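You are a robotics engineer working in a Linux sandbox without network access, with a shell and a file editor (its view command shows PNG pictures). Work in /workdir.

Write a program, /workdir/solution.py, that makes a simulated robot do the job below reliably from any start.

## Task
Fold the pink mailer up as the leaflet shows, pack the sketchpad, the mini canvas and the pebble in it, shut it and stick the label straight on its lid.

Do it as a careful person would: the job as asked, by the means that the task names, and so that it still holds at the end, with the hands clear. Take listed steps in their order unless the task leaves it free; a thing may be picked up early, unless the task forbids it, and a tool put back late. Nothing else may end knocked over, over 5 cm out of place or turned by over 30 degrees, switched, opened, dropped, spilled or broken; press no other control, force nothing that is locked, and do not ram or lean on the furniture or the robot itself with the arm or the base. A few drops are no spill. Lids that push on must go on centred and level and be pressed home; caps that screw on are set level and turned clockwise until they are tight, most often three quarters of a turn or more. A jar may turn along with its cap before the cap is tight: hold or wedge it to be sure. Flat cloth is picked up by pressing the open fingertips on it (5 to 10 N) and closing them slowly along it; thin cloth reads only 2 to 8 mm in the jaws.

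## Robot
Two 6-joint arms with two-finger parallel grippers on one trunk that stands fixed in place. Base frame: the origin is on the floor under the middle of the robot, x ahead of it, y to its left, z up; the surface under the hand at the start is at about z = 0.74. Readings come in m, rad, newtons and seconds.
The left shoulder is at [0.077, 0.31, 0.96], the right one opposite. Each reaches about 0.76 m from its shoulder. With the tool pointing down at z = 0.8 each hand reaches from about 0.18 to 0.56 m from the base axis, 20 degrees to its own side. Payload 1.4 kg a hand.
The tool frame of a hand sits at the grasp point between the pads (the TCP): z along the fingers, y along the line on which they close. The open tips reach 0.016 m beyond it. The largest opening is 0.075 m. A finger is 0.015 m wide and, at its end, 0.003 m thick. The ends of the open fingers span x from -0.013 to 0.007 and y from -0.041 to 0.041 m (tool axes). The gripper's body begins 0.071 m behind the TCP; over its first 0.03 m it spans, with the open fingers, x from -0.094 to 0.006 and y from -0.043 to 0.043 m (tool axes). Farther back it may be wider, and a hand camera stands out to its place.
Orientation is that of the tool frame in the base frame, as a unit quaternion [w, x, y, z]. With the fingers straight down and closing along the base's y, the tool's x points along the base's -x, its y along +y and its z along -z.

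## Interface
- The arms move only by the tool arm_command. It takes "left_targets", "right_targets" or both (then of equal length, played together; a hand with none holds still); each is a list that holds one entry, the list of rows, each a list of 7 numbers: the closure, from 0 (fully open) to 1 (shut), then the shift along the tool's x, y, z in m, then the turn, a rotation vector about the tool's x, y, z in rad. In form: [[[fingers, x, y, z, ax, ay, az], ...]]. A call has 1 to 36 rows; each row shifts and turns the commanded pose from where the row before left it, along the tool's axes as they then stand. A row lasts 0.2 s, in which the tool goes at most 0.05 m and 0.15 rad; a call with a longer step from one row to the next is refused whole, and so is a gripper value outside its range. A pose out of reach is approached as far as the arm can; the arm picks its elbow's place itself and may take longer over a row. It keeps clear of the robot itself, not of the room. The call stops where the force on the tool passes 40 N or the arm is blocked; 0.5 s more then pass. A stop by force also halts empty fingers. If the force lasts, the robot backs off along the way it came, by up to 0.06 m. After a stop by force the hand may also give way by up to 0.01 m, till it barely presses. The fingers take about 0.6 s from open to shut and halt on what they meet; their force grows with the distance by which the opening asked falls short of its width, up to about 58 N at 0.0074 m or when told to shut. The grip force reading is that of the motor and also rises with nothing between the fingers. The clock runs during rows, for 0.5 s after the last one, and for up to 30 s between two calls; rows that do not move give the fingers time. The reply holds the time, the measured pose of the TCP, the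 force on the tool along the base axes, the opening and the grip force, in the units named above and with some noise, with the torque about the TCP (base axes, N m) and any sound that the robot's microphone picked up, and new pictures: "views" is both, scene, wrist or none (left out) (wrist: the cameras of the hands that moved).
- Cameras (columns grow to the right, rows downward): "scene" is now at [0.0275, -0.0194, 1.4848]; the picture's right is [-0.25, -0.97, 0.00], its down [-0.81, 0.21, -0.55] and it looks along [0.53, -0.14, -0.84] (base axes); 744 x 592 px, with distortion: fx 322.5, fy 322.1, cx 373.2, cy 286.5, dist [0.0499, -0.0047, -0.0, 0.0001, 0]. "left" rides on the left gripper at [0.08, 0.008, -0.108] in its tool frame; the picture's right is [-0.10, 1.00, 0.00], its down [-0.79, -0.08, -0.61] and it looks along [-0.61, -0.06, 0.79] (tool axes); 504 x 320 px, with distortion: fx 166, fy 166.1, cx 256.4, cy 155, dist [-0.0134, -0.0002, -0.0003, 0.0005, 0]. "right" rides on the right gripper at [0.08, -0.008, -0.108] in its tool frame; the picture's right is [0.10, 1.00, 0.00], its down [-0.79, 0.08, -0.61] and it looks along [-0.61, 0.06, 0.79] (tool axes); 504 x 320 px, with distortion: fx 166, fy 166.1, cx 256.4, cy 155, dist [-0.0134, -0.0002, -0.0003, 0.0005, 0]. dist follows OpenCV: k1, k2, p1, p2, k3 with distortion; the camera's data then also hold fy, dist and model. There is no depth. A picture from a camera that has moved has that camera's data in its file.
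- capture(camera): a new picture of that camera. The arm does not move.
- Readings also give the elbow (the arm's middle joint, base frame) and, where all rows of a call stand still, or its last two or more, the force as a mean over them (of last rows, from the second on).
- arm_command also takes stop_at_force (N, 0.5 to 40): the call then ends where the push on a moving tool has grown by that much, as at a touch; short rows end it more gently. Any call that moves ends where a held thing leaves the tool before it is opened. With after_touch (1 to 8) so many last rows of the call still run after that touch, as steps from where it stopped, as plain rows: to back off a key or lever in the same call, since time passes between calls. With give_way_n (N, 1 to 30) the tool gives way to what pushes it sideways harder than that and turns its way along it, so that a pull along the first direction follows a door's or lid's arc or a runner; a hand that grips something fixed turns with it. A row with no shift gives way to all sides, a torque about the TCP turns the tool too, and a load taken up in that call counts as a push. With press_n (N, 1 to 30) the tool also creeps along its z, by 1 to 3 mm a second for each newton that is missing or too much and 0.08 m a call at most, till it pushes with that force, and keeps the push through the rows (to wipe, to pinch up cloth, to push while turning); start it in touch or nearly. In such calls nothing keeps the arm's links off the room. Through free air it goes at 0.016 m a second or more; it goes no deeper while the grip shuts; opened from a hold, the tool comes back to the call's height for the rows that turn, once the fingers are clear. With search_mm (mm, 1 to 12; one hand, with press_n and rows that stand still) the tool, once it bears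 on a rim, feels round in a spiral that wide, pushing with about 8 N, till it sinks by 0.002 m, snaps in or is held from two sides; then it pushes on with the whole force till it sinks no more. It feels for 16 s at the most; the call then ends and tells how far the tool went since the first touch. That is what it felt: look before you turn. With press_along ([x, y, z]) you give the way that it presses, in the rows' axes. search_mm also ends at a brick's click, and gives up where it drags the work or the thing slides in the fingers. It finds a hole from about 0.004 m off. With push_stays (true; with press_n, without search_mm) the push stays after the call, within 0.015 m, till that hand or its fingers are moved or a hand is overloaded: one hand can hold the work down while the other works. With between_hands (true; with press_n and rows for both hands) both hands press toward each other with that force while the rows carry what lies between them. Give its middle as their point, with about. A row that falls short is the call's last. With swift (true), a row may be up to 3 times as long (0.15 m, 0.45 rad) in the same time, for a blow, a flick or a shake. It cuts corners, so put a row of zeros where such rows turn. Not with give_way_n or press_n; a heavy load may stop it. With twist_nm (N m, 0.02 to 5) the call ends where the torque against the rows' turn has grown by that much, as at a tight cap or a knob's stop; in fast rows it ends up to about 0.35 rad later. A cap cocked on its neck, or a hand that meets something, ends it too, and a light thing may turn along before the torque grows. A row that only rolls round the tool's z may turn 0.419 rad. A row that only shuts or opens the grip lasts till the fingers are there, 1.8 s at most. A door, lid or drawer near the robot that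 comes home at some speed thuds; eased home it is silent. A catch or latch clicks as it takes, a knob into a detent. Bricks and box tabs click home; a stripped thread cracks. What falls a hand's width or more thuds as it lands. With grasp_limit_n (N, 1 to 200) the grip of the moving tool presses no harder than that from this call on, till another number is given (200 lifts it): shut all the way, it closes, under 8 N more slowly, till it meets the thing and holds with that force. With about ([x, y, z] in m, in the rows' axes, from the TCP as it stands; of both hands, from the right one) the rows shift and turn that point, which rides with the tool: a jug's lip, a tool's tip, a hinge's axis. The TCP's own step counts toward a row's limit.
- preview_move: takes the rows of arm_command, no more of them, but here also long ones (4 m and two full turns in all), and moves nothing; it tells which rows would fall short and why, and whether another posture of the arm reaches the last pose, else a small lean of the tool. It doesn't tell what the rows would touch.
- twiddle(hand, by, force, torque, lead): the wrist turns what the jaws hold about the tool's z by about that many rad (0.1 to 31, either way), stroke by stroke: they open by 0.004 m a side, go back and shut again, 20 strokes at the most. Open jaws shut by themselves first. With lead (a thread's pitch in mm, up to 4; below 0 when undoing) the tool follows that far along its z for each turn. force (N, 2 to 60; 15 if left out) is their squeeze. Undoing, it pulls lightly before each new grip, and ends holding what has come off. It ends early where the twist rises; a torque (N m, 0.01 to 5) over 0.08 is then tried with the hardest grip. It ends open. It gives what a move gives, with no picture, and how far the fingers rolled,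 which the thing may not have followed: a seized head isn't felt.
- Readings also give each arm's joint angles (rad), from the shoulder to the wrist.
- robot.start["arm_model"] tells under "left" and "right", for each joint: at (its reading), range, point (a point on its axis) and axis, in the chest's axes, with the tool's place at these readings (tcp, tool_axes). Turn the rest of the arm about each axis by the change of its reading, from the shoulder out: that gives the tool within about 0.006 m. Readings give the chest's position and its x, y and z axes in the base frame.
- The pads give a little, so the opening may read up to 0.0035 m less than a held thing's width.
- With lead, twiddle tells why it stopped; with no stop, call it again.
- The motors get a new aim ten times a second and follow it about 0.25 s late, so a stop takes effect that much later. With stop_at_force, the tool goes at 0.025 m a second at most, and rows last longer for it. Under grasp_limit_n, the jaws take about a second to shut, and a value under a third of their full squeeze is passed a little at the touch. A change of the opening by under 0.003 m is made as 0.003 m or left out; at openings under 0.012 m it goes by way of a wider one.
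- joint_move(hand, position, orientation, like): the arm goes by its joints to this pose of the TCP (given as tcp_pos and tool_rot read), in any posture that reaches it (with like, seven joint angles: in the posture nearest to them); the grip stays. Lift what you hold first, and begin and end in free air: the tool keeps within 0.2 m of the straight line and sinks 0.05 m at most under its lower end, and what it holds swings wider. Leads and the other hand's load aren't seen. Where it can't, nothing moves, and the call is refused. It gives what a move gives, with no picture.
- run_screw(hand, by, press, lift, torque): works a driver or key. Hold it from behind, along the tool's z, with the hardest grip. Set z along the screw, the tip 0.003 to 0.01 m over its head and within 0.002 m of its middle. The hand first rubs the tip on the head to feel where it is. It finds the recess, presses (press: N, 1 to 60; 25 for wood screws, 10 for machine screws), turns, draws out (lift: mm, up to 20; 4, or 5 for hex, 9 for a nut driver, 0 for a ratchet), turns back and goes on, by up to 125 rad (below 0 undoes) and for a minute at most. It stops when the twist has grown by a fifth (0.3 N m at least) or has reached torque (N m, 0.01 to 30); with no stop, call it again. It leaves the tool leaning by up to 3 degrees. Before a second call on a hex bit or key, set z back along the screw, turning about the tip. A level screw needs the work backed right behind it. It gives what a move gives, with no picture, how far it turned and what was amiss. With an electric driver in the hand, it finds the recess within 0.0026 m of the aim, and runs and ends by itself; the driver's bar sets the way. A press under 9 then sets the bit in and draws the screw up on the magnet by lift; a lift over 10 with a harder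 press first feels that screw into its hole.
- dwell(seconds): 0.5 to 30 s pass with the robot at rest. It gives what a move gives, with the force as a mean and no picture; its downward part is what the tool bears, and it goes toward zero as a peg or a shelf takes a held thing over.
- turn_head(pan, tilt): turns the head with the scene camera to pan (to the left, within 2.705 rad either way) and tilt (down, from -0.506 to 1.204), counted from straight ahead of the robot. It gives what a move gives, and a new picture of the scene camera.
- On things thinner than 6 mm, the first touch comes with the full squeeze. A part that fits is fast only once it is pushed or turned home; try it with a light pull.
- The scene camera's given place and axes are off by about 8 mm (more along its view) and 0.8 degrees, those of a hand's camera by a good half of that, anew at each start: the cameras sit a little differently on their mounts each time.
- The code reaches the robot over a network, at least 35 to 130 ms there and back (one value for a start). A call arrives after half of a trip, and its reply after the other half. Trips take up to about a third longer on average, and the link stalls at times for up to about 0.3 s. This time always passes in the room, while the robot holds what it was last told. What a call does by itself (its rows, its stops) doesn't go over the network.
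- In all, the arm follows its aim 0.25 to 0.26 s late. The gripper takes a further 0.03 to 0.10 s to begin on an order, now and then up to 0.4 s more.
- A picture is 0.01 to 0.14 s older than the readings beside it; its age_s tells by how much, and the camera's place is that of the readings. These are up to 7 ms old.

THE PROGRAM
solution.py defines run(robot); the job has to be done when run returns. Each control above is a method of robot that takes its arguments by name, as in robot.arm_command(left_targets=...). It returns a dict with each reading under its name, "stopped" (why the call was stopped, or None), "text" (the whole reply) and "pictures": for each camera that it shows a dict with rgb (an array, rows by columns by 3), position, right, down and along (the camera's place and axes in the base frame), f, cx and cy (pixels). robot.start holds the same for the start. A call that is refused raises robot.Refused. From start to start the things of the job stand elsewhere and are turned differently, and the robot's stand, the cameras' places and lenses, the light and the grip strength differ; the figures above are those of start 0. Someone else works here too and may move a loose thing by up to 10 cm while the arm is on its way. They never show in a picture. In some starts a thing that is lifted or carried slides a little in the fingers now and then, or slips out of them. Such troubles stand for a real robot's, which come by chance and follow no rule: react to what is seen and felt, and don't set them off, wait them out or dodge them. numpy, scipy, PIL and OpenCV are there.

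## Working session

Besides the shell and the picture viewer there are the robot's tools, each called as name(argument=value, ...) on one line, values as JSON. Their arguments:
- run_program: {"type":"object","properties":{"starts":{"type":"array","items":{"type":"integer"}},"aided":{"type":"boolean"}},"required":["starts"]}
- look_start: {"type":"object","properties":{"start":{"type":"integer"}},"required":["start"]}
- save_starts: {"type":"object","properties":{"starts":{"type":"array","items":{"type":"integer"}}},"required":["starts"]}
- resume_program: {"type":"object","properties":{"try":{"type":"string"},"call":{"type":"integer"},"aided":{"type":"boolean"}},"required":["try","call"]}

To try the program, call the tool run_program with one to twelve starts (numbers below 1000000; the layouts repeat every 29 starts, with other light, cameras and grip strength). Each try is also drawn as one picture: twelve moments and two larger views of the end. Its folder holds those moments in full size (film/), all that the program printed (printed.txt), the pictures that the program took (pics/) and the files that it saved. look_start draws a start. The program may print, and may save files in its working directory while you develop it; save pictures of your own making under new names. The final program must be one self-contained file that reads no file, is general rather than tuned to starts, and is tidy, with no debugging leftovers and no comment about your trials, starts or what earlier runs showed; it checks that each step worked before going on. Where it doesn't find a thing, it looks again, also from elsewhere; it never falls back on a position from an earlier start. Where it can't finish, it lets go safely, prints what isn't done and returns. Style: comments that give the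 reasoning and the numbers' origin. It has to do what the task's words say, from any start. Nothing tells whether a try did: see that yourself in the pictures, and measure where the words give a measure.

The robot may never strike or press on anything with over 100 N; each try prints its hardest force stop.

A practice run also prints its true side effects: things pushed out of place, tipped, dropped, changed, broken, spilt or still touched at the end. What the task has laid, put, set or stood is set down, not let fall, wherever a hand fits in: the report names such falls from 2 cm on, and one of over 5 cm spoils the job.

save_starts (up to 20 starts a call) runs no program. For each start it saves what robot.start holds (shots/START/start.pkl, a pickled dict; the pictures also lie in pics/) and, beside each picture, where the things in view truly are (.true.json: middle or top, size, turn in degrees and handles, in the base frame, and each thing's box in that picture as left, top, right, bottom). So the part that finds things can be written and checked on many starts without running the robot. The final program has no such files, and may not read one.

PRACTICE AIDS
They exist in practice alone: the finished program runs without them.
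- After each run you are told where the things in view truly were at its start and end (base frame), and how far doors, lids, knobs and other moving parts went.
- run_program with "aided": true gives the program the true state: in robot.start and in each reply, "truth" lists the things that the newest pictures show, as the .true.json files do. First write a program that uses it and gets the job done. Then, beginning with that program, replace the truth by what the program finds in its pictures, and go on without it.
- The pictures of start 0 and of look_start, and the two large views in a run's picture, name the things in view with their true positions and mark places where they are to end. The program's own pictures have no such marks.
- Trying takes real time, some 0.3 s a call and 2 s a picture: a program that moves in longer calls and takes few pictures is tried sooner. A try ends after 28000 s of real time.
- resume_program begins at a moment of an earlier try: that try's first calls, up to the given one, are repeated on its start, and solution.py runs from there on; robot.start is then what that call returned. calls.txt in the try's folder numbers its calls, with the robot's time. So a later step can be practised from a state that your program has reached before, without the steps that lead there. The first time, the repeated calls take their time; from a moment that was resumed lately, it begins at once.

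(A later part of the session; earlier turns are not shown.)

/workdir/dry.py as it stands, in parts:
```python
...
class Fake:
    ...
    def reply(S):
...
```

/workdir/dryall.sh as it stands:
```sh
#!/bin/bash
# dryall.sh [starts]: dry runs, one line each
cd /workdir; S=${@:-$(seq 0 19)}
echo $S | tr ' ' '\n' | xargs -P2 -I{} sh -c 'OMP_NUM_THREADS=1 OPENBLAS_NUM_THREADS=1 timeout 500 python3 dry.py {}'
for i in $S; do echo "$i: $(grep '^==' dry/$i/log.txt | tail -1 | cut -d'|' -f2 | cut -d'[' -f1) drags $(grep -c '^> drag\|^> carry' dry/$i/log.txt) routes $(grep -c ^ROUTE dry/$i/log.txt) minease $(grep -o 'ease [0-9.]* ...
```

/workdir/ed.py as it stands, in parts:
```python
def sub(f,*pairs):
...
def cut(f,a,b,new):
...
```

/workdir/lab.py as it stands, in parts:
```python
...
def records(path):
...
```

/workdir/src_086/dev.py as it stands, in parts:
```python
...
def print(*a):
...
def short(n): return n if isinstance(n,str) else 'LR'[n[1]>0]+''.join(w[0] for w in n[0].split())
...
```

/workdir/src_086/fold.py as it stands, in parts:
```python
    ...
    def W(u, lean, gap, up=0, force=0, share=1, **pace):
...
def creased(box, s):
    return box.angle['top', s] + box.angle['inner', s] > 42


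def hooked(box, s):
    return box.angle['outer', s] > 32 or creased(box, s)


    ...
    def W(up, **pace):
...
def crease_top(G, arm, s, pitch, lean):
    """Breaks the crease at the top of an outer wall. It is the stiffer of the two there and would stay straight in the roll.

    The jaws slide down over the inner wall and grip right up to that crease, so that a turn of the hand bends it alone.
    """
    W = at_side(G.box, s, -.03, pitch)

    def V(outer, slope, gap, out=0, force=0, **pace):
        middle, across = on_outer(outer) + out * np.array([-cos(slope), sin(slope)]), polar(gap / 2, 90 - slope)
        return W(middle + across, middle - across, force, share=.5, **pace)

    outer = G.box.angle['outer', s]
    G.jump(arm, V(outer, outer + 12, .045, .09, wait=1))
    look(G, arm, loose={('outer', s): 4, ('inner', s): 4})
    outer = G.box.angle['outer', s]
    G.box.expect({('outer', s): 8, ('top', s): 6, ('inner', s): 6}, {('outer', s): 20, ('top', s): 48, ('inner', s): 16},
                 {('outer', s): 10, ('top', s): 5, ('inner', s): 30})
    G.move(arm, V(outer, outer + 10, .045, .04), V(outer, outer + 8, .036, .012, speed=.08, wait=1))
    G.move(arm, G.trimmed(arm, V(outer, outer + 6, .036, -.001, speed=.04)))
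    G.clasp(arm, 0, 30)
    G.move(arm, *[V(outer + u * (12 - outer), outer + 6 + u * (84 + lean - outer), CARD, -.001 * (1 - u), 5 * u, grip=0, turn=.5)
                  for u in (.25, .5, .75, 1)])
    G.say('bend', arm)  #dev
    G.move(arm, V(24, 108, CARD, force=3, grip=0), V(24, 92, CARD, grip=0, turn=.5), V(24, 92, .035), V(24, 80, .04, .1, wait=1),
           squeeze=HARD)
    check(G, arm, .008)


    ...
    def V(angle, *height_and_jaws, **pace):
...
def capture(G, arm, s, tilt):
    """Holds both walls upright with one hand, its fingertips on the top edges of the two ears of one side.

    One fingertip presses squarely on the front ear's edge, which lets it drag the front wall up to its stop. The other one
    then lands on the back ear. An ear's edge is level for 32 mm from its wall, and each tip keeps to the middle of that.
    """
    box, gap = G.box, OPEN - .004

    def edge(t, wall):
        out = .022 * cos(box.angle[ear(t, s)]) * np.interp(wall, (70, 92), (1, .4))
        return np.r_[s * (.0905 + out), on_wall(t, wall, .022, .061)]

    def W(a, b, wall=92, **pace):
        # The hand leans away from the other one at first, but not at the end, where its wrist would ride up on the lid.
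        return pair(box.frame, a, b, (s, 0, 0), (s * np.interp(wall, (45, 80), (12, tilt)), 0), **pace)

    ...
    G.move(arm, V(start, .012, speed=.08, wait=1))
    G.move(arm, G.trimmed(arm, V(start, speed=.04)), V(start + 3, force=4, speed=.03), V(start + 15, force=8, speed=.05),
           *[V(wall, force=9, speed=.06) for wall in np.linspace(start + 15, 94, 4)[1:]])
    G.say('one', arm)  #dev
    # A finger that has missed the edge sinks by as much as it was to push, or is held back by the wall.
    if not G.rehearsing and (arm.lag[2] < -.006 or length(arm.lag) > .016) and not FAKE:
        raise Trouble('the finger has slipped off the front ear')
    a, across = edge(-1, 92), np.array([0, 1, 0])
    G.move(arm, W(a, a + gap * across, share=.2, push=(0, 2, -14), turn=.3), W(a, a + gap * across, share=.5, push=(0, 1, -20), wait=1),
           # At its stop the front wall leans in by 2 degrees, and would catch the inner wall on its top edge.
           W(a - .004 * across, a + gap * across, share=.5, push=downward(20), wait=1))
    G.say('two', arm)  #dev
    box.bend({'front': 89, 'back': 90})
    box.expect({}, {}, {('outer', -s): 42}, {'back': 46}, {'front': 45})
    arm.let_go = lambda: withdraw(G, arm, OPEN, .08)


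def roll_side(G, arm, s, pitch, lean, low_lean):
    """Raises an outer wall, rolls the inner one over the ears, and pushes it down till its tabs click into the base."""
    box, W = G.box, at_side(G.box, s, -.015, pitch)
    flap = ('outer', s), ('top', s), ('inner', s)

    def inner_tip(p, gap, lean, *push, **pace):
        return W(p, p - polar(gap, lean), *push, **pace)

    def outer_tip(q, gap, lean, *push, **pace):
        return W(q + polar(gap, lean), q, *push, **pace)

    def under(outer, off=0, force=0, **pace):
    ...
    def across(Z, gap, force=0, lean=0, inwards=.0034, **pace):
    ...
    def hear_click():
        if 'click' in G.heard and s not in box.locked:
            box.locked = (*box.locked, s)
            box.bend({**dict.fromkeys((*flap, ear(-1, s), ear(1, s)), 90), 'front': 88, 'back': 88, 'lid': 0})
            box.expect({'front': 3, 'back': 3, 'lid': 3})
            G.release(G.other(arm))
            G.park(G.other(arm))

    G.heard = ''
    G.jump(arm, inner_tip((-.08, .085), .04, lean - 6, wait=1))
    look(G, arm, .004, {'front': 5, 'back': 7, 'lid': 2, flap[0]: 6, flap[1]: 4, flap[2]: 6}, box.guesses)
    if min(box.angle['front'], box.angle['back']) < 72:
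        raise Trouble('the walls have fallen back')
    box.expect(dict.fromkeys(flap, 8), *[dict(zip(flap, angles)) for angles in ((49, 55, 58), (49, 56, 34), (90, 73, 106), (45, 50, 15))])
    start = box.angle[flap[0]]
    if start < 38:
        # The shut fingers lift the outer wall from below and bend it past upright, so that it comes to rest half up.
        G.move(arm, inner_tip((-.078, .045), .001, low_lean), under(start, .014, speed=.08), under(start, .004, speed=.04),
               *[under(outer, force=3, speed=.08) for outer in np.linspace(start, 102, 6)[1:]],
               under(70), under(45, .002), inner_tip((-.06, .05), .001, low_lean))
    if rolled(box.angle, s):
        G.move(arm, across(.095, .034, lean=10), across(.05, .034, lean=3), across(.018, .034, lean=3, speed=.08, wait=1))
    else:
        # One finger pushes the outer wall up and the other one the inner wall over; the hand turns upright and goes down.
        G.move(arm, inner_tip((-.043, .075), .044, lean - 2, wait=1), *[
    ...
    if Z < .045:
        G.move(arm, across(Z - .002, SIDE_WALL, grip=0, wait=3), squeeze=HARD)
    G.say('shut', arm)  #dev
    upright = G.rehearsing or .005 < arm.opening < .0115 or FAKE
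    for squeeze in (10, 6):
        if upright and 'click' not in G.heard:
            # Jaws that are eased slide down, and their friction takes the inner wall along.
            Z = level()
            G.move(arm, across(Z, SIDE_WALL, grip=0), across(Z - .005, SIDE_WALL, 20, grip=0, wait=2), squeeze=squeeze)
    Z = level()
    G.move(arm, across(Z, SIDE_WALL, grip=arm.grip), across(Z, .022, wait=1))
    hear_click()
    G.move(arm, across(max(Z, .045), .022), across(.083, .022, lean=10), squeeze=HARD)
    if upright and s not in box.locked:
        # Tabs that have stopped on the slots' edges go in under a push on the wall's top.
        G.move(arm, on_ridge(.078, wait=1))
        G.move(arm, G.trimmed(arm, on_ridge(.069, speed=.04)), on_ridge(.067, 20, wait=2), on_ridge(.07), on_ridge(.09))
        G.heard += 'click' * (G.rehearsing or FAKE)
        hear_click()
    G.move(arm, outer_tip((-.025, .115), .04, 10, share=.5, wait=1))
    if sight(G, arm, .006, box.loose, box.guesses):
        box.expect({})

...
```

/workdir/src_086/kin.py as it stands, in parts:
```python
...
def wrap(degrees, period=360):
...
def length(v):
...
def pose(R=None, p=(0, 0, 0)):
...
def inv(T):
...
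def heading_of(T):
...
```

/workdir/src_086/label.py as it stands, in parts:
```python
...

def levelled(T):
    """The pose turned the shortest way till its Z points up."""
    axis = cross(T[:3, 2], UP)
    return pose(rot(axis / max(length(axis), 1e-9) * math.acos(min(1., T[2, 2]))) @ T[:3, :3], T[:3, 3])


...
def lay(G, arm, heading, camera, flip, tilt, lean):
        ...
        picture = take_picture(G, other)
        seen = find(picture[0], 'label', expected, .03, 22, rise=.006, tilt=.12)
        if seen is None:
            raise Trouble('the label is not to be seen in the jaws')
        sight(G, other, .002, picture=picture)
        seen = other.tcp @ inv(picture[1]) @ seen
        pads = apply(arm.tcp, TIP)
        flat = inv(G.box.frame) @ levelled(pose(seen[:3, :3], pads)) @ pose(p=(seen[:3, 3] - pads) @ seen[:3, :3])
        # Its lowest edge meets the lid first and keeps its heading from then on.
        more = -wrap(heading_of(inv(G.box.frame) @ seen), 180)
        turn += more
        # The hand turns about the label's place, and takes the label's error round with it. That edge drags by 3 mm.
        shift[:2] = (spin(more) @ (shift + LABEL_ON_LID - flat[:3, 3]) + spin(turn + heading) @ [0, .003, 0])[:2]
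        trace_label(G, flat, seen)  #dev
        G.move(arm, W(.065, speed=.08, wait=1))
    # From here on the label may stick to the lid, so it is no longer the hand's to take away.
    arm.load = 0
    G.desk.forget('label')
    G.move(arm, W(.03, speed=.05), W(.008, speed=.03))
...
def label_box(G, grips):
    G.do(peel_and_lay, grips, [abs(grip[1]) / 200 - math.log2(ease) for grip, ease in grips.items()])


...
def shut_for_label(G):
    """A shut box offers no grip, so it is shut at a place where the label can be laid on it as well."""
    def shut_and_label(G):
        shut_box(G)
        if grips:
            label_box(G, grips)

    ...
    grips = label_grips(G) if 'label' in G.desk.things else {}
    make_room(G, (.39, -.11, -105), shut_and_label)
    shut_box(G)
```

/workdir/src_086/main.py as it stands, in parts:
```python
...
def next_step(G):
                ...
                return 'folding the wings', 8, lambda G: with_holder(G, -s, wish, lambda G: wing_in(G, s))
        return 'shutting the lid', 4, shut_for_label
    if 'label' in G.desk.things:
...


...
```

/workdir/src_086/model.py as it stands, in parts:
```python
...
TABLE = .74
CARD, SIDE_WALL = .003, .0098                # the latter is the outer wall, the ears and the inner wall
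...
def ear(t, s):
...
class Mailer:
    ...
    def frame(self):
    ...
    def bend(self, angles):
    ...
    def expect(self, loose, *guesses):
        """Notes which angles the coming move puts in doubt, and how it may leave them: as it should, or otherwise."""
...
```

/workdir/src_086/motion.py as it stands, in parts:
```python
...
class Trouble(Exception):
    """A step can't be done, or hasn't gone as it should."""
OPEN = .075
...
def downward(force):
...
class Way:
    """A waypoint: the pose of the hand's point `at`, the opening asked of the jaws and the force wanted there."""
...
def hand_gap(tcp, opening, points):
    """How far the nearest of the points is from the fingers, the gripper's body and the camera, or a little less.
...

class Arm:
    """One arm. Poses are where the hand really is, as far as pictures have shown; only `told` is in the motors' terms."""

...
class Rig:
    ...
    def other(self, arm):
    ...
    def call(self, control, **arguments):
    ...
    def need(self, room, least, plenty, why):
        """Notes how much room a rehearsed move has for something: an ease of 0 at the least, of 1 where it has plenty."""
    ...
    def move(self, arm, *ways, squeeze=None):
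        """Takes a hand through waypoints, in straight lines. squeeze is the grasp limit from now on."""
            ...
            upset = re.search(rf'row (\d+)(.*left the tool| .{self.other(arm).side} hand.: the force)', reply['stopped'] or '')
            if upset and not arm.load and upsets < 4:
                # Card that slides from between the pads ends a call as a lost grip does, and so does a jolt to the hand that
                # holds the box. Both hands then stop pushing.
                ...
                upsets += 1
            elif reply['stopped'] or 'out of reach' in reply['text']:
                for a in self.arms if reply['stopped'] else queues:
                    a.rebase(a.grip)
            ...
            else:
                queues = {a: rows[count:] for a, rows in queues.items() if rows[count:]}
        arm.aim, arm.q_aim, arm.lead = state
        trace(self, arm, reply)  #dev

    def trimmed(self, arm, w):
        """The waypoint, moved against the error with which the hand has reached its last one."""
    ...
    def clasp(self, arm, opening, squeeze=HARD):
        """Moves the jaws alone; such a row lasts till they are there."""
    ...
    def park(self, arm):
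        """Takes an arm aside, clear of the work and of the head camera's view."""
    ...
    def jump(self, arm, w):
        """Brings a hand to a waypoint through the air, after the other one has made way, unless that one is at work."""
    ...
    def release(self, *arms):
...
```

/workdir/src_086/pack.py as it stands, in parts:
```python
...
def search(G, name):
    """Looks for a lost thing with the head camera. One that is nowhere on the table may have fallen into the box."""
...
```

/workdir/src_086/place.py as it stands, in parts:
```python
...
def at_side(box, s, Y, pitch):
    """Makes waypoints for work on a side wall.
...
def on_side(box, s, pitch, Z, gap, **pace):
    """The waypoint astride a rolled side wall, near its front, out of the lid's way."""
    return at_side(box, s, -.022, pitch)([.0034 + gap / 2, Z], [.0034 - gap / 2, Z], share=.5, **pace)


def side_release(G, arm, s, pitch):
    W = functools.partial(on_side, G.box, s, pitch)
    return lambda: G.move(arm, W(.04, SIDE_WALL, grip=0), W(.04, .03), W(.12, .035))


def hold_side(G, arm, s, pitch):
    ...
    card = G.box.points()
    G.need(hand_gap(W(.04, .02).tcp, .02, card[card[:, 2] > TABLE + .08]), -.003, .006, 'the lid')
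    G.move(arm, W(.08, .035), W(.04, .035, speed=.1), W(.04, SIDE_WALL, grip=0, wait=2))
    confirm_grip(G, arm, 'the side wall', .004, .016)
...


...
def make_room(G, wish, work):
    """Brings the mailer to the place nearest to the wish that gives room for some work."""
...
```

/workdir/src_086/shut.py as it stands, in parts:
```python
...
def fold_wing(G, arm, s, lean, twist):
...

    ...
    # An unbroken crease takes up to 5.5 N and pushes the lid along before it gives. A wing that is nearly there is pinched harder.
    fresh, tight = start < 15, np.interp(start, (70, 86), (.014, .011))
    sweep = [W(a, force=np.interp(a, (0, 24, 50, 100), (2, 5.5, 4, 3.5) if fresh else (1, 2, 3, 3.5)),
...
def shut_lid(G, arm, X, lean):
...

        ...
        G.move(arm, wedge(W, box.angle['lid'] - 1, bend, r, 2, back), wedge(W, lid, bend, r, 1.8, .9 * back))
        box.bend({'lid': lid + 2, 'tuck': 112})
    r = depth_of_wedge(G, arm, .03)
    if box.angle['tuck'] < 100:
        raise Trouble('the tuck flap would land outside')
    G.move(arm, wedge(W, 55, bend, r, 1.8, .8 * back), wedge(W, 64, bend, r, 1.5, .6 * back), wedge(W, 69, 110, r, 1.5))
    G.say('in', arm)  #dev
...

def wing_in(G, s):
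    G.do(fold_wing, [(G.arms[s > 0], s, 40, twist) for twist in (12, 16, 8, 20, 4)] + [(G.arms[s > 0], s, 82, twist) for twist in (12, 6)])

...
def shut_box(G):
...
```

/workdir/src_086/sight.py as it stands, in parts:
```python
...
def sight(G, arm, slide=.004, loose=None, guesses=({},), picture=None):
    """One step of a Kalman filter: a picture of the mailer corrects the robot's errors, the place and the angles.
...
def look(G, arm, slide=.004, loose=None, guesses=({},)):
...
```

```bash
cd /workdir && python3 - <<'E'
from lab import *
k=0
for r in sorted(glob.glob('runs/0[78]*_start*')):
    try:
        for n,c,a,d in records(r+'/rec.pkl'):
            if c=='arm_command' and 'out of reach' in d['text']:
                print(r[5:],n,len(list(v for kk,v in a.items() if 'targets' in kk)[0][0]),[l for l in d['text'].split('\n') if 'out of reach' in l][0][:420]); k+=1
    except Exception as e: pass
E
cat ed.py; sed -n 1,134p src/model.py
```

```text
079_start15 207 15 right hand out of reach, approached as far as the arm can: row 11 (row 11: the arm would meet the robot's body; short by 0.002 m and 0.105 rad)
079_start3 305 29 left hand out of reach, approached as far as the arm can: row 1 (row 1: joint 3, 4 at its end (1 is at the shoulder); short by 0.015 m and 0.017 rad)
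079_start3 306 29 left hand out of reach, approached as far as the arm can: row 1 (row 1: joint 3, 4 at its end (1 is at the shoulder); short by 0.014 m and 0.017 rad)
079_start3 307 29 left hand out of reach, approached as far as the arm can: row 1 (row 1: joint 3, 4 at its end (1 is at the shoulder); short by 0.014 m and 0.017 rad)
079_start3 308 29 left hand out of reach, approached as far as the arm can: row 1 (row 1: joint 3, 4 at its end (1 is at the shoulder); short by 0.015 m and 0.017 rad)
079_start3 309 29 left hand out of reach, approached as far as the arm can: row 1 (row 1: joint 3, 4 at its end (1 is at the shoulder); short by 0.015 m and 0.017 rad)
079_start3 310 29 left hand out of reach, approached as far as the arm can: row 1 (row 1: joint 3, 4 at its end (1 is at the shoulder); short by 0.014 m and 0.017 rad)
079_start3 311 29 left hand out of reach, approached as far as the arm can: row 1 (row 1: joint 3, 4 at its end (1 is at the shoulder); short by 0.014 m and 0.017 rad)
080_start3 188 21 left hand out of reach, approached as far as the arm can: row 17 (row 17: the arm would meet the other arm; short by 0.004 m and 0.035 rad)
080_start6 123 34 left hand out of reach, approached as far as the arm can: row 26 (row 26: the arm would meet the other arm; short by 0.006 m and 0.017 rad)
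080_start6 124 4 left hand out of reach, approached as far as the arm can: row 3 (row 3: the arm would meet the other arm; short by 0.023 m and 0.0 rad)
080_start6 217 22 left hand out of reach, approached as far as the arm can: row 18 (row 18: the arm would meet the other arm; short by 0.004 m and 0.035 rad)
086_start30 319 1 left hand out of reach, approached as far as the arm can: row 1 (row 1: the arm can't take that pose from this posture; short by 0.0 m and 0.052 rad)
086_start42 505 19 right hand out of reach, approached as far as the arm can: row 19 (row 19: the arm would meet the robot's body; short by 0.013 m and 0.017 rad)
086_start42 509 19 right hand out of reach, approached as far as the arm can: row 18 (row 18: the arm would meet the robot's body; short by 0.005 m and 0.0 rad)
086_start42 513 19 right hand out of reach, approached as far as the arm can: row 18 (row 18: the arm would meet the robot's body; short by 0.006 m and 0.017 rad)
086_start42 517 19 right hand out of reach, approached as far as the arm can: row 18 (row 18: the arm would meet the robot's body; short by 0.005 m and 0.017 rad)
086_start42 521 19 right hand out of reach, approached as far as the arm can: row 19 (row 19: the arm would meet the robot's body; short by 0.013 m and 0.017 rad)
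086_start73 256 21 left hand out of reach, approached as far as the arm can: row 17 (row 17: the arm would meet the other arm; short by 0.004 m and 0.035 rad)
def sub(f,*pairs):
    f='/workdir/src/%s.py'%f; s=open(f).read()
    for a,b in zip(pairs[::2],pairs[1::2]):
        assert a in s,(f,a); s=s.replace(a,b)
    open(f,'w').write(s)
def cut(f,a,b,new):
    f='/workdir/src/%s.py'%f; s=open(f).read(); i=s.index(a); j=s.index(b,i) if b else len(s)
    open(f,'w').write(s[:i]+new+s[j:])


# -------------------------------------------------------------------------------------------------------- the mailer

TABLE = .74
CARD, SIDE_WALL = .003, .0098                # the latter is the outer wall, the ears and the inner wall
WALL = {-1: 'front', 1: 'back'}


def ear(t, s):
    return WALL[t] + ' ear', s


def panels():
    """The flat blank in mm, as measured in close pictures of it.

    name: (parent, a point of the crease, the way the panel extends from it, its cut edges as chains of points)
    The base has an angle too: the lid's weight rocks it up about its back crease when the back wall is part way up.
    """
    def mirrored(chain):
        return [(-x, y) for x, y in chain[::-1]]

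    def corners(*points):
        return [[p] for p in points]

    front = [(90, -122)] + [(10 * cos(a), -122 + 10 * sin(a)) for a in (0, 30, 60)]
    tuck = [(77.5, 236.6)] + [(57.5 + 20 * cos(a), 275 + 20 * sin(a)) for a in (0, 22.5, 45, 67.5, 90)]
    blank = {'base': (None, (0, 59), (0, -1), corners((93.1, -59), (93.1, 59), (-93.1, 59), (-93.1, -59))),
             'front': ('base', (0, -59), (0, -1), [[(90, -59)], front + [(0, -112)] + mirrored(front), [(-90, -59)]]),
             'back': ('base', (0, 59), (0, 1), corners((90, 59), (90, 121.5), (-90, 121.5), (-90, 59))),
             'lid': ('back', (0, 121.5), (0, 1), corners((82, 121.5), (82, 236.6), (-82, 236.6), (-82, 121.5))),
             'tuck': ('lid', (0, 236.6), (0, 1), [tuck + mirrored(tuck)])}
    back_ear = [(90, 61), (145.7, 61), (145.7, 104), (122, 120), (90, 120)]
    wing = [(82, 125), (100, 133), (117, 146), (130, 160), (137, 174), (137, 212), (82, 230)]
    for s in (-1, 1):
        for name, parent, x, chains in [
                ('front ear', 'front', 90, [[(x, -y) for x, y in back_ear]]),
                ('back ear', 'back', 90, [back_ear]),
                ('outer', 'base', 93.1, [[(93.1, -60.5), (156.3, -60.5)], [(156.3, 60.5), (93.1, 60.5)]]),
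                ('top', ('outer', s), 156.3, corners((156.3, -60.5), (163.1, -56), (163.1, 56), (156.3, 60.5))),
                ('inner', ('top', s), 163.1, [[(163.1, -56), (225.2, -54), (225.2, 54), (163.1, 56)]]),
                ('wing', 'lid', 82, [wing])]:
            blank[name, s] = parent, (s * x, 0), (s, 0), [[(s * px, py) for px, py in chain] for chain in chains]
    return blank


PANELS = panels()
NAMES = list(PANELS)
OUTLINES = [np.vstack(chains) / 1000 for *_, chains in PANELS.values()]
SLOTS = [[(s * x, t * y) for x, y in ((85, 20), (85, 44), (88.5, 44), (88.5, 20), (85, 20))]
         for s in (-1, 1) for t in (-1, 1)]


def inside(points, outline):
    """Which of the points lie within the polygon (by counting crossings)."""
    a, b = outline, np.roll(outline, 1, axis=0)
    x, y = points[:, :1], points[:, 1:2]
    passes = (a[:, 1] > y) != (b[:, 1] > y)
    return (passes & (x < a[:, 0] + (y - a[:, 1]) * (b[:, 0] - a[:, 0]) / (b[:, 1] - a[:, 1] + 1e-12))).sum(1) % 2 == 1


def around(outline, step):
    """Points along a polygon, at most a step apart."""
    return np.vstack([np.linspace(a, b, 1 + int(length(b - a) / step), endpoint=False)
                      for a, b in zip(outline, np.roll(outline, -1, axis=0))])


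def spread_over(outline, step):
    """Points on a polygon's rim and within it, with z = 0."""
    lines = [np.arange(low + step, high - step / 2, step) for low, high in zip(outline.min(axis=0), outline.max(axis=0))]
    grid = np.dstack(np.meshgrid(*lines)).reshape(-1, 2)
    return np.pad(np.vstack([around(outline, step), grid[inside(grid, outline)]]), ((0, 0), (0, 1)))


def rectangle(width, depth):
    return np.array([(1, 1), (-1, 1), (-1, -1), (1, -1)]) * [width / 2, depth / 2]


SURFACES = [spread_over(outline, .018) for outline in OUTLINES]


def panel_poses(angles):
    """The pose of each panel's middle plane in the mailer's frame, for the creases' angles in the order of NAMES."""
    poses = {}
    for (name, (parent, point, outward, _)), angle in zip(PANELS.items(), angles):
        R = rot(math.radians(angle) * np.array([outward[1], -outward[0], 0.]))
        p = np.array([*point, 0]) / 1000
        poses[name] = poses.get(parent, pose(p=[0, 0, CARD / 2])) @ pose(R, p - R @ p)
    return np.array(list(poses.values()))


def card_points(angles):
    return np.vstack([apply(T, points) for T, points in zip(panel_poses(angles), SURFACES)])


def on_table(x, y, yaw):
    return pose(spin(yaw), [x, y, TABLE])


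def place_of(T):
    return np.array([T[0, 3], T[1, 3], heading_of(T)])


def rolled(angle, s):
    return angle['outer', s] > 75


def rest_after(bend):
    """Where a crease springs back to: it is elastic up to 23 degrees and keeps two thirds of what goes beyond."""
    return max(0, .68 * (bend - 23))


class Mailer:
    """What is known of the mailer: its place (x, y, heading of its X) and the angles of its creases."""

    def __init__(self, place):
        self.place, self.angle = np.array(place, float), dict.fromkeys(NAMES, 0.)
        self.locked, self.pressed = (), ()          # the sides whose tabs have clicked, and have been pressed home
        self.loose, self.guesses = {}, [{}]

    @property
    def frame(self):
        return on_table(*self.place)

    def bend(self, angles):
        self.angle = {**self.angle, **angles}

    def expect(self, loose, *guesses):
        """Notes which angles the coming move puts in doubt, and how it may leave them: as it should, or otherwise."""
        self.loose, self.guesses = loose, [*guesses, {name: self.angle[name] for name in loose}]

    def points(self, frame=None):
        return apply(self.frame if frame is None else frame, card_points(tuple(self.angle.values())))
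```

```bash
cd /workdir && sed -n 225,337p src/sight.py; cat an14.py
```

```text
        return view.pixels(apply(to_camera, place - shift))

    normal = normals(image(-.001 * along) - image(0))
    # A coarse search over shifts of the picture comes first, since the mount may be off by more than a fingertip's width.
    light, shifts = np.log(view.grey + 10), square_grid(10, .5).reshape(-1, 2)
    uv = image(0) + shifts[:, None]
    coarse = shifts[np.minimum(view.sample(light, uv + normal) - view.sample(light, uv - normal), .3).sum(axis=1).argmax()]
    shift, share = snap(view, -view.grey, image, normal, np.full(3, .016), [2.5] * 4, coarse)
    return shift if share > .9 else None


def take_picture(G, arm, towards=None):
    """A view from a hand, or (arm None) from the head turned towards a place, with the camera where it really is.

    Also returns the pose of what carries the camera, and the camera's mount on that.
    """
    if arm is None:
        x, y = towards[:2]
        tilt = min(1.15, math.atan2(1.48 - TABLE, math.hypot(x, y)))
        view = View(G.call('turn_head', pan=math.atan2(y, x), tilt=tilt)['pictures']['scene'])
        carrier, mount = view.pose @ G.head_error, np.eye(4)
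    else:
        view = View(G.call('capture', camera=arm.side)['pictures'][arm.side])
        read = view.pose @ inv(arm.mount)
        if arm.opening > .03 and len(arm.mount_errors) < 5 and not arm.load:
            error = mount_error(view, read, arm.opening)
            arm.mount_errors += [] if error is None else [error]
        carrier = read @ inv(linkage(arm.s, arm.q).tool) @ arm.tcp
        mount = pose(p=np.median(arm.mount_errors or [np.zeros(3)], axis=0)) @ arm.mount
    view.pose = carrier @ mount
    return view, carrier, mount


def fit_mailer(box, view, carrier, mount, root, loose, guesses):
    """Fits the carrier's error and the mailer's place (together root times the first nine changes), and the angles.

    loose gives the spread of the angles that are in doubt. Of the guesses for them, the one that fits best wins.
    """
    sigma = np.r_[np.ones(9), [loose.get(name, .1 if name == 'base' else 1.5) for name in NAMES]]
    results = []
    for guess in guesses:
        angles = np.array([guess.get(name, box.angle[name]) for name in NAMES], float)
        folded = functools.lru_cache(maxsize=4)(lambda change: panel_poses(angles + change))

        def poses_for(x):
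            change = root @ x[:9]
            return inv(carrier @ nudge(change) @ mount) @ on_table(*box.place + change[6:]) @ folded(tuple(x[9:]))

        fit = align(view, poses_for, sigma)
        score = fit.hits - fit.misses + cover(view, poses_for(fit.change)) / 15
        results.append((score, fit, angles + fit.change[9:]))
    return max(results, key=lambda result: result[0])[1:]


# What the pictures keep up to date, by its spread at the start: for each arm the joints' offsets and what these leave
# unexplained at the hand, the head camera's error, and the mailer's place. The hand's part wanders between pictures.
DOUBT = np.array(([.008] * 3 + [.07, .035, .045] + [.002] * 3 + [.006] * 3) * 2 + [.008] * 3 + [.015] * 3 + [.02, .02, 5])
WANDER = np.array([.0007] * 3 + [.003] * 3)


def sight(G, arm, slide=.004, loose=None, guesses=({},), picture=None):
    """One step of a Kalman filter: a picture of the mailer corrects the robot's errors, the place and the angles.

    slide is how far the mailer may have moved since the last one. Returns whether the model could be laid on it.
    """
    if G.rehearsing:
        return True
    if FAKE: return True  #dev
    view, carrier, mount = picture or take_picture(G, arm, G.box.place)
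    J, noise = np.zeros((9, len(DOUBT))), np.zeros(len(DOUBT))
    J[6:, 30:], noise[30:] = np.eye(3), (slide, slide, 400 * slide)
    if arm:
        k = 12 * G.arms.index(arm)
        J[:6, k:k + 6] = np.kron(np.eye(2), carrier[:3, :3].T) @ arm.sensitivity()
        J[:6, k + 6:k + 12], noise[k + 6:k + 12] = np.eye(6), WANDER
    else:
        J[:6, 24:30] = np.eye(6)
    G.doubt = G.doubt + np.diag(noise ** 2)
    best = None
    for widen in (0, 4):
        doubt = G.doubt + np.diag((widen * noise) ** 2)
        root = np.linalg.cholesky(J @ doubt @ J.T)
        fit, angles = fit_mailer(G.box, view, carrier, mount, root, loose or {}, guesses)
        if best is None or fit.hits - fit.misses > best[0].hits - best[0].misses + 10:
            best = fit, angles, doubt, root
        if fit.hits > 4 * fit.misses:
            break
    fit, angles, doubt, root = best
    good = fit.hits > max(50, 15 + 1.6 * fit.misses)
    if good:
        gain = doubt @ J.T @ np.linalg.inv(root.T)
        change = gain @ fit.change[:9]
        G.doubt = doubt - gain @ (np.eye(9) - fit.doubt[:9, :9]) @ gain.T
        G.left.correct(change[:12])
        G.right.correct(change[12:24])
        G.head_error = G.head_error @ nudge(change[24:30])
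        G.box.place = G.box.place + change[30:]
        G.box.bend(dict(zip(NAMES, angles)))
    trace_look(G, arm, view, fit, loose or {}, good, root @ fit.change[:9])  #dev
    return good


def look(G, arm, slide=.004, loose=None, guesses=({},)):
    if not sight(G, arm, slide, loose, guesses):
        raise Trouble('the mailer is not as it was thought to be')


def check(G, arm, slide=.004):
    """Looks how the last move has left the creases; a rehearsal takes it that they are as they should be."""
    box = G.box
    box.bend(box.guesses[0])
    look(G, arm, slide, box.loose, box.guesses)
    box.expect({})
from lab import *
for r in sorted(glob.glob('runs/%s_start*'%sys.argv[1]),key=lambda s:int(s.split('start')[1])):
    L=open(r+'/log.txt').read().split('\n')
    ks=[i for i,l in enumerate(L) if l.startswith('two ')][:int(sys.argv[2]) if len(sys.argv)>2 else 1]
    for k in ks:
        one=[l for l in L[k-4:k] if l.startswith(' .')]
        n2=int(one[-1][2:].split()[0]); nl=[int(re.match(r'look(\d+)',l)[1]) for l in L[k:] if l.startswith('look') and l[4].isdigit()][:1]
        tr={}; o=[]
        for n,_,_,d in records(r+'/rec.pkl'):
            for t in d.get('truth') or []:
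                if 'now' in t: tr[t['name'][12:]]=t['now']
            if n in [n2+1]+nl: o.append('f%.1f b%.1f Rfe%.0f Rbe%.0f'%tuple(tr.get(k,-1) for k in ('front wall','back wall','right front ear','right back ear')))
        print(r[-2:],re.sub(r' g.*','',one[-1][1:]),L[k][L[k].index('dm'):],' -> '.join(o))
```

```bash
cd /workdir && python3 an14.py 086 3; for s in 39 40; do awk '/^> capture/{c++} c==1' runs/086_start$s/log.txt | head -22 | cut -c1-170; echo; done
```

```text
30 .206 r [90 -1 59] e [-1 1 -2] [-0 1 0] F [0 2 18] dm[-1 -2 0]  f42.2 b92.3 Rfe93 Rbe88 -> f90.8 b88.2 Rfe94 Rbe86
39 .210 r [87 2 60] e [-4 3 -1] [1 1 0] F [-1 4 21] dm[0 -2 0]  f44.9 b88.3 Rfe95 Rbe88 -> f92.3 b86.0 Rfe95 Rbe88
39 .367 r [82 15 61] e [-9 16 -1] [3 2 1] F [0 4 18] dm[-2 -1 1]  f53.4 b92.2 Rfe93 Rbe88 -> f53.4 b45.4 Rfe85 Rbe88
39 .428 r [91 1 60] e [-2 3 -2] [0 1 0] F [0 3 20] dm[0 1 0]  f53.3 b91.3 Rfe87 Rbe87 -> f53.3 b87.5 Rfe87 Rbe80
40 .200 r [88 0 61] e [-3 2 -1] [-0 1 0] F [0 3 22] dm[1 1 1]  f45.5 b92.3 Rfe95 Rbe88 -> f92.3 b88.2 Rfe95 Rbe88
41 .215 r [91 -1 60] e [-1 0 -2] [-1 0 0] F [-1 3 20] dm[0 -3 -0]  f45.7 b92.2 Rfe95 Rbe84 -> f92.3 b88.9 Rfe94 Rbe82
42 .224 r [91 -3 61] e [-0 -2 -0] [-2 0 0] F [0 3 21] dm[-2 0 0]  f45.4 b92.3 Rfe93 Rbe90 -> f90.3 b92.3 Rfe93 Rbe90
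46 .305 r [89 -0 59] e [-3 1 -2] [0 1 0] F [0 3 22] dm[-1 0 -0]  f45.8 b92.3 Rfe92 Rbe89 -> f92.3 b87.8 Rfe91 Rbe86
47 .230 r [91 -2 62] e [-1 -0 0] [-1 -0 0] F [-1 2 19] dm[-1 -5 0]  f45.0 b92.3 Rfe92 Rbe91 -> f89.2 b87.6 Rfe92 Rbe88
48 .245 r [91 -1 59] e [-0 -0 -3] [-1 0 0] F [1 4 19] dm[-1 -2 1]  f45.0 b92.3 Rfe96 Rbe91 -> f89.8 b92.3 Rfe95 Rbe86
48 .395 r [90 1 60] e [-1 2 -2] [-0 0 1] F [1 3 18] dm[-0 -1 1]  f51.4 b91.1 Rfe96 Rbe88 -> f91.7 b91.1 Rfe92 Rbe84
48 .533 r [89 0 60] e [-2 1 -2] [0 1 1] F [-1 4 18] dm[-1 -1 1]  f52.0 b92.1 Rfe68 Rbe88 -> f91.2 b92.1 Rfe66 Rbe88
60 .227 r [90 8 62] e [-1 9 -0] [2 1 1] F [0 4 19] dm[1 -5 4]  f44.6 b89.6 Rfe100 Rbe89 -> f92.3 b78.3 Rfe99 Rbe89
62 .200 r [87 1 60] e [-4 3 -1] [-0 1 0] F [-1 3 20] dm[1 -2 -0]  f39.7 b92.3 Rfe98 Rbe89 -> f39.7 b88.8 Rfe97 Rbe86
64 .194 r [89 -0 61] e [-2 1 -1] [-1 1 0] F [-1 5 20] dm[-3 -4 2]  f45.7 b92.3 Rfe91 Rbe89 -> f91.6 b84.8 Rfe90 Rbe87
73 .246 r [89 -1 62] e [-3 0 0] [0 1 0] F [1 5 18] dm[-1 -2 -0]  f45.3 b89.5 Rfe94 Rbe87 -> f92.3 b85.9 Rfe93 Rbe87
> capture R 1 6 ease 0.57 the other arm 
 .200 r [90 -19 128] e [-1 0 -0] [0 1 0] F [1 -0 -1] g32.7/0 
 .202 r [93 -94 96] e [2 0 -3] [-0 -1 0] F [0 -1 0] g70.8/0 
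look203 r  204/25 dm[-0 2 -0] d[5 -11 8] h[-0 1 1]0.4 front=44(45) back=87(88) Lo=19(18) Rfe=86(87) Rbe=87
 .205 r [93 -95 65] e [1 0 -3] [-0 -0 -0] F [1 -0 1] g70.8/0 
 .207 r [88 -33 61] e [-3 -0 -0] [-0 1 -0] F [1 -3 12] g70.8/0 
one Lbe=82 Rfe=95 dm[0 -2 0] 
 .210 r [87 2 60] e [-4 3 -1] [1 1 0] F [-1 4 21] g74.4/0 
two Lbe=82 Rfe=95 dm[0 -2 0] 
> roll_side L -1 -31 36 16 ease 0.58 the other arm 
 .213 l [-92 -28 112] e [1 -1 0] [-0 0 -0] F [1 1 -0] g32.1/0 
 .215 l [-173 -16 86] e [0 -1 1] [-0 0 -0] F [-0 -1 1] g39.9/0 
look216 l  271/60 dm[-0 -1 -0] d[0 -3 -0] h[-1 -1 -1]0.2 front=92(92) back=86(86) lid=-1 Lo=17(18) Lt=49(51) Li=18(16) Rfe=86(95)
 .218 l [-154 -17 47] e [-1 -2 -3] [-1 0 0] F [0 0 -1] g0.0/43 
 .220 l [-61 -20 15] e [0 -5 -5] [-1 -0 -0] F [0 1 4] g33.6/1 
 .222 l [-59 -18 17] e [2 -3 2] [-1 -1 -0] F [-0 -2 0] g33.6/1 
 .224 l [-89 -16 16] e [1 -1 4] [-1 -1 -0] F [0 -0 2] g8.4/42 
shut Li=111 Lo=90 Lt=69 Rfe=94 dm[0 1 0] 
 .227 l [-87 -19 11] e [3 -4 0] [-1 -0 -1] F [-0 -0 17] g9.0/11 
 .229 l [-87 -17 7] e [3 -2 1] [-1 -1 -1] F [1 1 17] g9.3/7 
 .231 l [-89 -13 12] e [1 2 5] [0 -0 -0] F [1 1 1] g22.2/0 
 .233 l [-92 -14 81] e [-2 1 -2] [0 0 0] F [1 0 -0] g22.2/0 

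> capture R 1 6 ease 0.76 the other arm 
 .190 r [92 -19 129] e [-1 -0 1] [-0 -0 0] F [-0 -1 -0] g33.1/0 
 .192 r [94 -95 97] e [3 -1 -2] [-0 -0 0] F [-0 -0 1] g70.7/0 
look193 r  190/42 dm[-1 -1 -1] d[3 -0 -1] h[0 1 -0]0.3 front=45 back=89(92) Lo=28(28) Rfe=87(88) Rbe=85
 .195 r [94 -95 67] e [3 -0 -1] [0 -0 -0] F [1 -1 1] g70.7/0 
 .197 r [88 -32 61] e [-3 0 0] [0 1 -0] F [2 -1 10] g70.7/0 
one Rfe=96 dm[1 1 1] 
 .200 r [88 0 61] e [-3 2 -1] [-0 1 0] F [0 3 22] g74.2/0 
two Rfe=95 dm[1 1 1] 
> roll_side L -1 -31 36 16 ease 0.60 the other arm 
 .203 l [-93 -27 109] e [-1 1 -3] [0 -0 -0] F [-0 1 -1] g32.0/0 
 .205 l [-173 -16 86] e [0 -1 1] [0 0 -0] F [2 -3 1] g40.0/0 
look206 l  220/62 dm[-2 -3 -1] d[-1 -2 -0] h[-0 -0 -1]0.1 front=93(92) back=85(88) lid=2 Lo=28(28) Lt=45(42) Li=13(18) Rfe=87(95)
 .208 l [-154 -19 46] e [-1 -4 -4] [-1 -0 0] F [1 -1 -0] g0.0/42 
 .210 l [-64 -22 15] e [-3 -7 -4] [-1 0 0] F [1 1 5] g32.6/1 
 .212 l [-62 -20 17] e [-1 -5 1] [-1 -0 -0] F [-0 -2 1] g32.6/1 
 .214 l [-91 -18 17] e [-2 -3 4] [-0 -0 0] F [1 -2 3] g8.5/53 
shut Li=109 Lo=90 Lt=71 Rfe=95 dm[2 2 -0] 
 .217 l [-89 -20 13] e [1 -5 1] [-1 -0 -0] F [1 0 16] g9.0/13 
 .219 l [-89 -20 10] e [0 -5 3] [-1 -0 -0] F [1 0 14] g9.3/7 
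 .221 l [-90 -16 16] e [0 -1 5] [0 -0 0] F [-0 0 -1] g22.2/0 
 .223 l [-92 -16 81] e [-2 -1 -2] [-0 -0 -0] F [1 -1 -1] g22.2/0 
```

```bash
cd /workdir && cat > e.py <<'E'
from ed import *
# 5: small shortfalls
sub('motion',"""            elif reply['stopped'] or 'out of reach' in reply['text']:
""","""            elif reply['stopped'] or shortfall(reply) > .012:
""","""            else:
                queues = {a: rows[count:] for a, rows in queues.items() if rows[count:]}
""","""            else:
                for a in queues:
                    a.exact = a.exact and not shortfall(reply)
                queues = {a: rows[count:] for a, rows in queues.items() if rows[count:]}
""","""class Arm:
""","""def shortfall(reply):
    \"\"\"By how much (m, with 0.1 rad as 5 mm) a call's rows were out of reach; beyond two such rows, that is a lot.\"\"\"
    rows = re.search(r'out of reach.*?: rows? ([^(]*)\\(', reply['text'])
    shorts = [float(shift) + .05 * float(turn) for shift, turn in re.findall(r'short by ([\\d.]+) m and ([\\d.]+) rad', reply['text'])]
    if 'out of reach' not in reply['text']:
        return 0
    return max(shorts) if rows and shorts and re.fullmatch(r'\\d+(, \\d+)? ', rows[1]) else 1


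class Arm:
""")
E
python3 - <<'E'
from lab import *
import collections
C=collections.Counter()
for r in sorted(glob.glob('runs/0*_start*')):
    try:
        for n,c,a,d in records(r+'/rec.pkl'):
            if c=='arm_command' and 'out of reach' in d['text']:
                l=[l for l in d['text'].split('\n') if 'out of reach' in l][0]
                C[re.sub(r'\d+(\.\d+)?','N',l)[:200]]+=1
    except Exception as e: pass
for k,v in C.most_common(12): print(v,k)
E
```

```text
15 left hand out of reach, approached as far as the arm can: row N (row N: the arm would meet the other arm; short by N m and N rad)
10 right hand out of reach, approached as far as the arm can: row N (row N: the arm would meet the robot's body; short by N m and N rad)
7 left hand out of reach, approached as far as the arm can: row N (row N: joint N, N at its end (N is at the shoulder); short by N m and N rad)
1 left hand out of reach, approached as far as the arm can: row N (row N: the arm can't take that pose from this posture; short by N m and N rad)
```

```bash
cd /workdir && python3 - <<'E'
from lab import *
for r,N in (('079_start3',305),('086_start73',256),('080_start6',123),('080_start3',188),('086_start42',509)):
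    t0=None
    for n,c,a,d in records('runs/'+r+'/rec.pkl'):
        if n==N: print(r,len(list(v for kk,v in a.items() if 'targets' in kk)[0][0]),'dt %.1f'%(d['t']-t0),d['stopped'],d['text'].split('\n')[-3:][-1][:300]); 
        t0=d.get('t',t0)
E
grep -n -B3 -A3 "^ .256 " runs/086_start73/log.txt | cut -c1-220
```

```text
079_start3 29 dt 0.8 None stops so far: 1
086_start73 21 dt 4.7 None stops so far: 1
080_start6 34 dt 6.2 None head pan, tilt: [-0.101, 0.974]
080_start3 21 dt 3.9 None stops so far: 1, the hardest at 40 N
086_start42 19 dt 5.9 None head pan, tilt: [-0.499, 1.152]
273- .251 l [-175 -15 88] e [-2 0 3] [0 0 0] F [0 0 -0] g39.8/0 stops so far: 1
274-look252 l  262/61 dm[-2 -2 0] d[-4 -2 1] h[-1 0 -1]0.2 front=93(92) back=85(86) lid=-0 Lo=24(24) Lt=46(48) Li=13(12) Rfe=86(93)
275- .254 l [-155 -17 52] e [-2 -2 2] [0 0 -0] F [1 -2 0] g0.0/46 stops so far: 1
276: .256 l [-77 -23 24] e [0 0 0] [0 0 0] F [0 1 2] g34.9/0 stops so far: 1
277-locking the left side: out of reach
278-== looking round | call 256 t 601 real 1096 [362 -240 -131]
279- .258 l [-81 -49 55] e [-0 -6 -14] [-2 1 0] F [0 -0 0] g55.2/0 stops so far: 1
```

```bash
cd /workdir && cat > e.py <<'E'
from ed import *
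# 5: small shortfalls
sub('motion',"""            if upset and not arm.load and upsets < 4:
""","""            short = re.search(r'out of reach.*?row (\\d+).*short by ([\\d.]+) m and ([\\d.]+) rad', reply['text'])
            if upset and not arm.load and upsets < 4:
""","""            elif reply['stopped'] or 'out of reach' in reply['text']:
""","""            elif short and not reply['stopped'] and float(short[2]) < .008 and float(short[3]) < .11 and upsets < 4:
                # A row that falls short ends the call too. If it is by little, the rest of the move is still good.
                done, upsets = int(short[1]), upsets + 1
                for a, rows in queues.items():
                    (a.grip, a.told), a.exact = rows[:done][-1], False
                queues = {a: rows[done:] for a, rows in queues.items() if rows[done:]}
            elif reply['stopped'] or 'out of reach' in reply['text']:
""")
# 1, 3: roll
sub('fold',"""    box, gap = G.box, OPEN - .004
""","""    box, gap = G.box, .067
""","""    G.move(arm, W(a, a + gap * across, share=.2, push=(0, 2, -14), turn=.3), W(a, a + gap * across, share=.5, push=(0, 1, -20), wait=1),
           # At its stop the front wall leans in by 2 degrees, and would catch the inner wall on its top edge.
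           W(a - .004 * across, a + gap * across, share=.5, push=downward(20), wait=1))
""","""    G.move(arm, W(a, a + gap * across, share=.2, push=(0, 2, -14), turn=.3), W(a, a + gap * across, share=.5, push=(0, .5, -20), wait=1),
           # At their stops the walls lean in by 2 degrees, and would catch the inner wall on their top edges.
           W(a - .004 * across, a + gap * across, share=.53, push=(0, -1.2, -20), wait=1))
""","""def roll_side(G, arm, s, pitch, lean, low_lean):
    \"\"\"Raises an outer wall,""","""def draw_walls_in(G, arm):
    \"\"\"The hand that holds both walls closes by 3 mm, which brings the back wall up by 3 degrees.\"\"\"
    w = arm.aim
    G.move(arm, Way(pose(p=-.0015 * G.box.frame[:3, 1]) @ w.tip, w.at, w.grip - .0032, w.push, wait=2))


def note_click(G, s):
    box = G.box
    if 'click' in G.heard and s not in box.locked:
        box.locked = (*box.locked, s)
        box.bend({**dict.fromkeys((('outer', s), ('top', s), ('inner', s), ear(-1, s), ear(1, s)), 90), 'front': 88, 'back': 88, 'lid': 0})
        box.expect({'front': 3, 'back': 3, 'lid': 3})
    return s in box.locked


def roll_side(G, arm, s, *posture):
    G.heard = ''
    try:
        roll_over(G, arm, s, *posture)
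    finally:
        note_click(G, s)


def roll_over(G, arm, s, pitch, lean, low_lean):
    \"\"\"Raises an outer wall,""","""        if 'click' in G.heard and s not in box.locked:
            box.locked = (*box.locked, s)
            box.bend({**dict.fromkeys((*flap, ear(-1, s), ear(1, s)), 90), 'front': 88, 'back': 88, 'lid': 0})
            box.expect({'front': 3, 'back': 3, 'lid': 3})
            G.release(G.other(arm))
            G.park(G.other(arm))

    G.heard = ''
""","""        if note_click(G, s):
            G.release(holder)
            G.park(holder)

""","""    box, W = G.box, at_side(G.box, s, -.015, pitch)
    flap =""","""    box, W, holder = G.box, at_side(G.box, s, -.015, pitch), G.other(arm)
    flap =""","""        raise Trouble('the walls have fallen back')
""","""        raise Trouble('the walls have fallen back')
    # The ear of a wall that leans out stands too high for the inner wall to reach its slots.
    if holder.let_go and not box.locked and box.angle['back'] < (88 if box.angle[flap[0]] > 38 else 84.5):
        draw_walls_in(G, holder)
""","""            G.move(arm, across(Z, SIDE_WALL, grip=0), across(Z - .005, SIDE_WALL, 20, grip=0, wait=2), squeeze=squeeze)
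""","""            try:
                G.move(arm, across(Z, SIDE_WALL, grip=0), across(Z - .005, SIDE_WALL, 20, grip=0, wait=2), squeeze=squeeze)
            except Trouble:
                # As the tabs go in, the fingertips may land on the base and stop the call.
                if 'click' not in G.heard:
                    raise
""")
# 4: crease_top
sub('fold',"""    return box.angle['top', s] + box.angle['inner', s] > 42
""","""    return box.angle['top', s] > 28
""","""    return box.angle['outer', s] > 32 or creased(box, s)
""","""    return box.angle['outer', s] > 32 or box.angle['top', s] + box.angle['inner', s] > 42
""")
cut('fold',"""    outer = G.box.angle['outer', s]
    G.jump(arm, V(outer, outer + 12, .045, .09, wait=1))""","""    G.say('bend', arm)""","""    def lie_of_flap():
        outer, top, inner = (G.box.angle[name] for name in flap)
        return outer, outer + max(20, top + inner) - 8

    G.jump(arm, V(*lie_of_flap(), .045, .09, wait=1))
    look(G, arm, loose={flap[0]: 4, flap[2]: 4})
    outer, slope = lie_of_flap()
    G.box.expect(dict(zip(flap, (8, 6, 6))), *[dict(zip(flap, angles)) for angles in ((22, 47, 15), (9, 50, 12), (18, 8, 48), (10, 5, 30))])
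    G.move(arm, V(outer, slope - 2, .045, .04), V(outer, slope - 4, .036, .012, speed=.08, wait=1))
    G.move(arm, G.trimmed(arm, V(outer, slope - 6, .036, -.0025, speed=.04)))
    G.clasp(arm, 0, 30)
    G.move(arm, *[V(outer + u * (12 - outer), slope - 6 + u * (96 + lean - slope), CARD, -.0025 * (1 - u), 5 * u, grip=0, turn=.5)
                  for u in (.25, .5, .75, 1)])
""")
sub('fold',"""    W = at_side(G.box, s, -.03, pitch)
""","""    W, flap = at_side(G.box, s, -.03, pitch), (('outer', s), ('top', s), ('inner', s))
""")
# 2: holder and wings
sub('place',"at_side(box, s, -.022, pitch)","at_side(box, s, -.027, pitch)",
"W(.04, SIDE_WALL, grip=0), W(.04, .03), W(.12, .035))","W(.046, SIDE_WALL, grip=0), W(.046, .03), W(.12, .035))",
"G.need(hand_gap(W(.04, .02).tcp, .02, card[card[:, 2] > TABLE + .08]), -.003, .006, 'the lid')","G.need(hand_gap(W(.046, .02).tcp, .02, card[card[:, 2] > TABLE + .08]), .005, .011, 'the lid')",
"W(.04, .035, speed=.1), W(.04, SIDE_WALL, grip=0, wait=2))","W(.046, .035, speed=.1), W(.046, SIDE_WALL, grip=0, wait=2))")
sub('shut',"(70, 86), (.014, .011))","(70, 86), (.0132, .011))",
"""        box.bend({'lid': lid + 2, 'tuck': 112})
""","""        box.bend({'lid': lid + 2, 'tuck': 112})
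        # A hand that shuts the lid freely trails by 2 cm at most.
        if not G.rehearsing and length(arm.lag) > .026 and not FAKE:
            raise Trouble('the lid is held up')
""","""def wing_in(G, s):
""","""def wings_in(G):
    \"\"\"Whether both wings would pass inside the walls. A hand may have brushed one, and the head sees that best.\"\"\"
    wings = ('wing', -1), ('wing', 1)
    for arm in G.arms:
        G.park(arm)
    sight(G, None, .004, {**dict.fromkeys(wings, 6), 'lid': 4, 'tuck': 5}, [{}] + [{wing: 76} for wing in wings])
    return min(G.box.angle[wing] for wing in wings) > 83.5


def wing_in(G, s):
""")
sub('label',"""    make_room(G, (.39, -.11, -105), shut_and_label)
    shut_box(G)
""","""    make_room(G, (.39, -.11, -105), shut_and_label)
    if wings_in(G):
        shut_box(G)
""","""        # Its lowest edge meets the lid first and keeps its heading from then on.
        more = -wrap(heading_of(inv(G.box.frame) @ seen), 180)
""","""        # Its lowest edge meets the lid first and keeps its heading. Held askew, it lands on a corner and swings round that.
        hanging = wrap(heading_of(inv(G.box.frame) @ seen), 180)
        more = -hanging - 1.2 * askew(heading) * (wrap(heading_of(flat), 180) - hanging)
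""","""def levelled(T):
""","""def askew(heading):
    return 40 < abs(heading) < 80


def levelled(T):
""","[abs(grip[1]) / 200 - math.log2(ease)","[abs(grip[1]) / 200 + .6 * askew(grip[1]) - math.log2(ease)")
sub('main',"'shutting the lid', 4,","'shutting the lid', 6,")
E
python3 e.py && ./mk.py lost=6 && ./dryall.sh 1 4 13 15 17 2>&1 | tail -30
```

```text
built 2922
1:  call 372 t 805 real 68  drags 6 routes 3 minease 0.33 out of reach  | done;
4:  call 398 t 850 real 117  drags 8 routes 2 minease 0.03 other things  | done;
13:  call 378 t 794 real 74  drags 7 routes 2 minease 0.44 the push is too weak  | done;
15:  call 386 t 821 real 124  drags 10 routes 2 minease 0.18 the card meets things  | done;
17:  call 378 t 796 real 70  drags 5 routes 3 minease 0.46 the trunk  | done;
```

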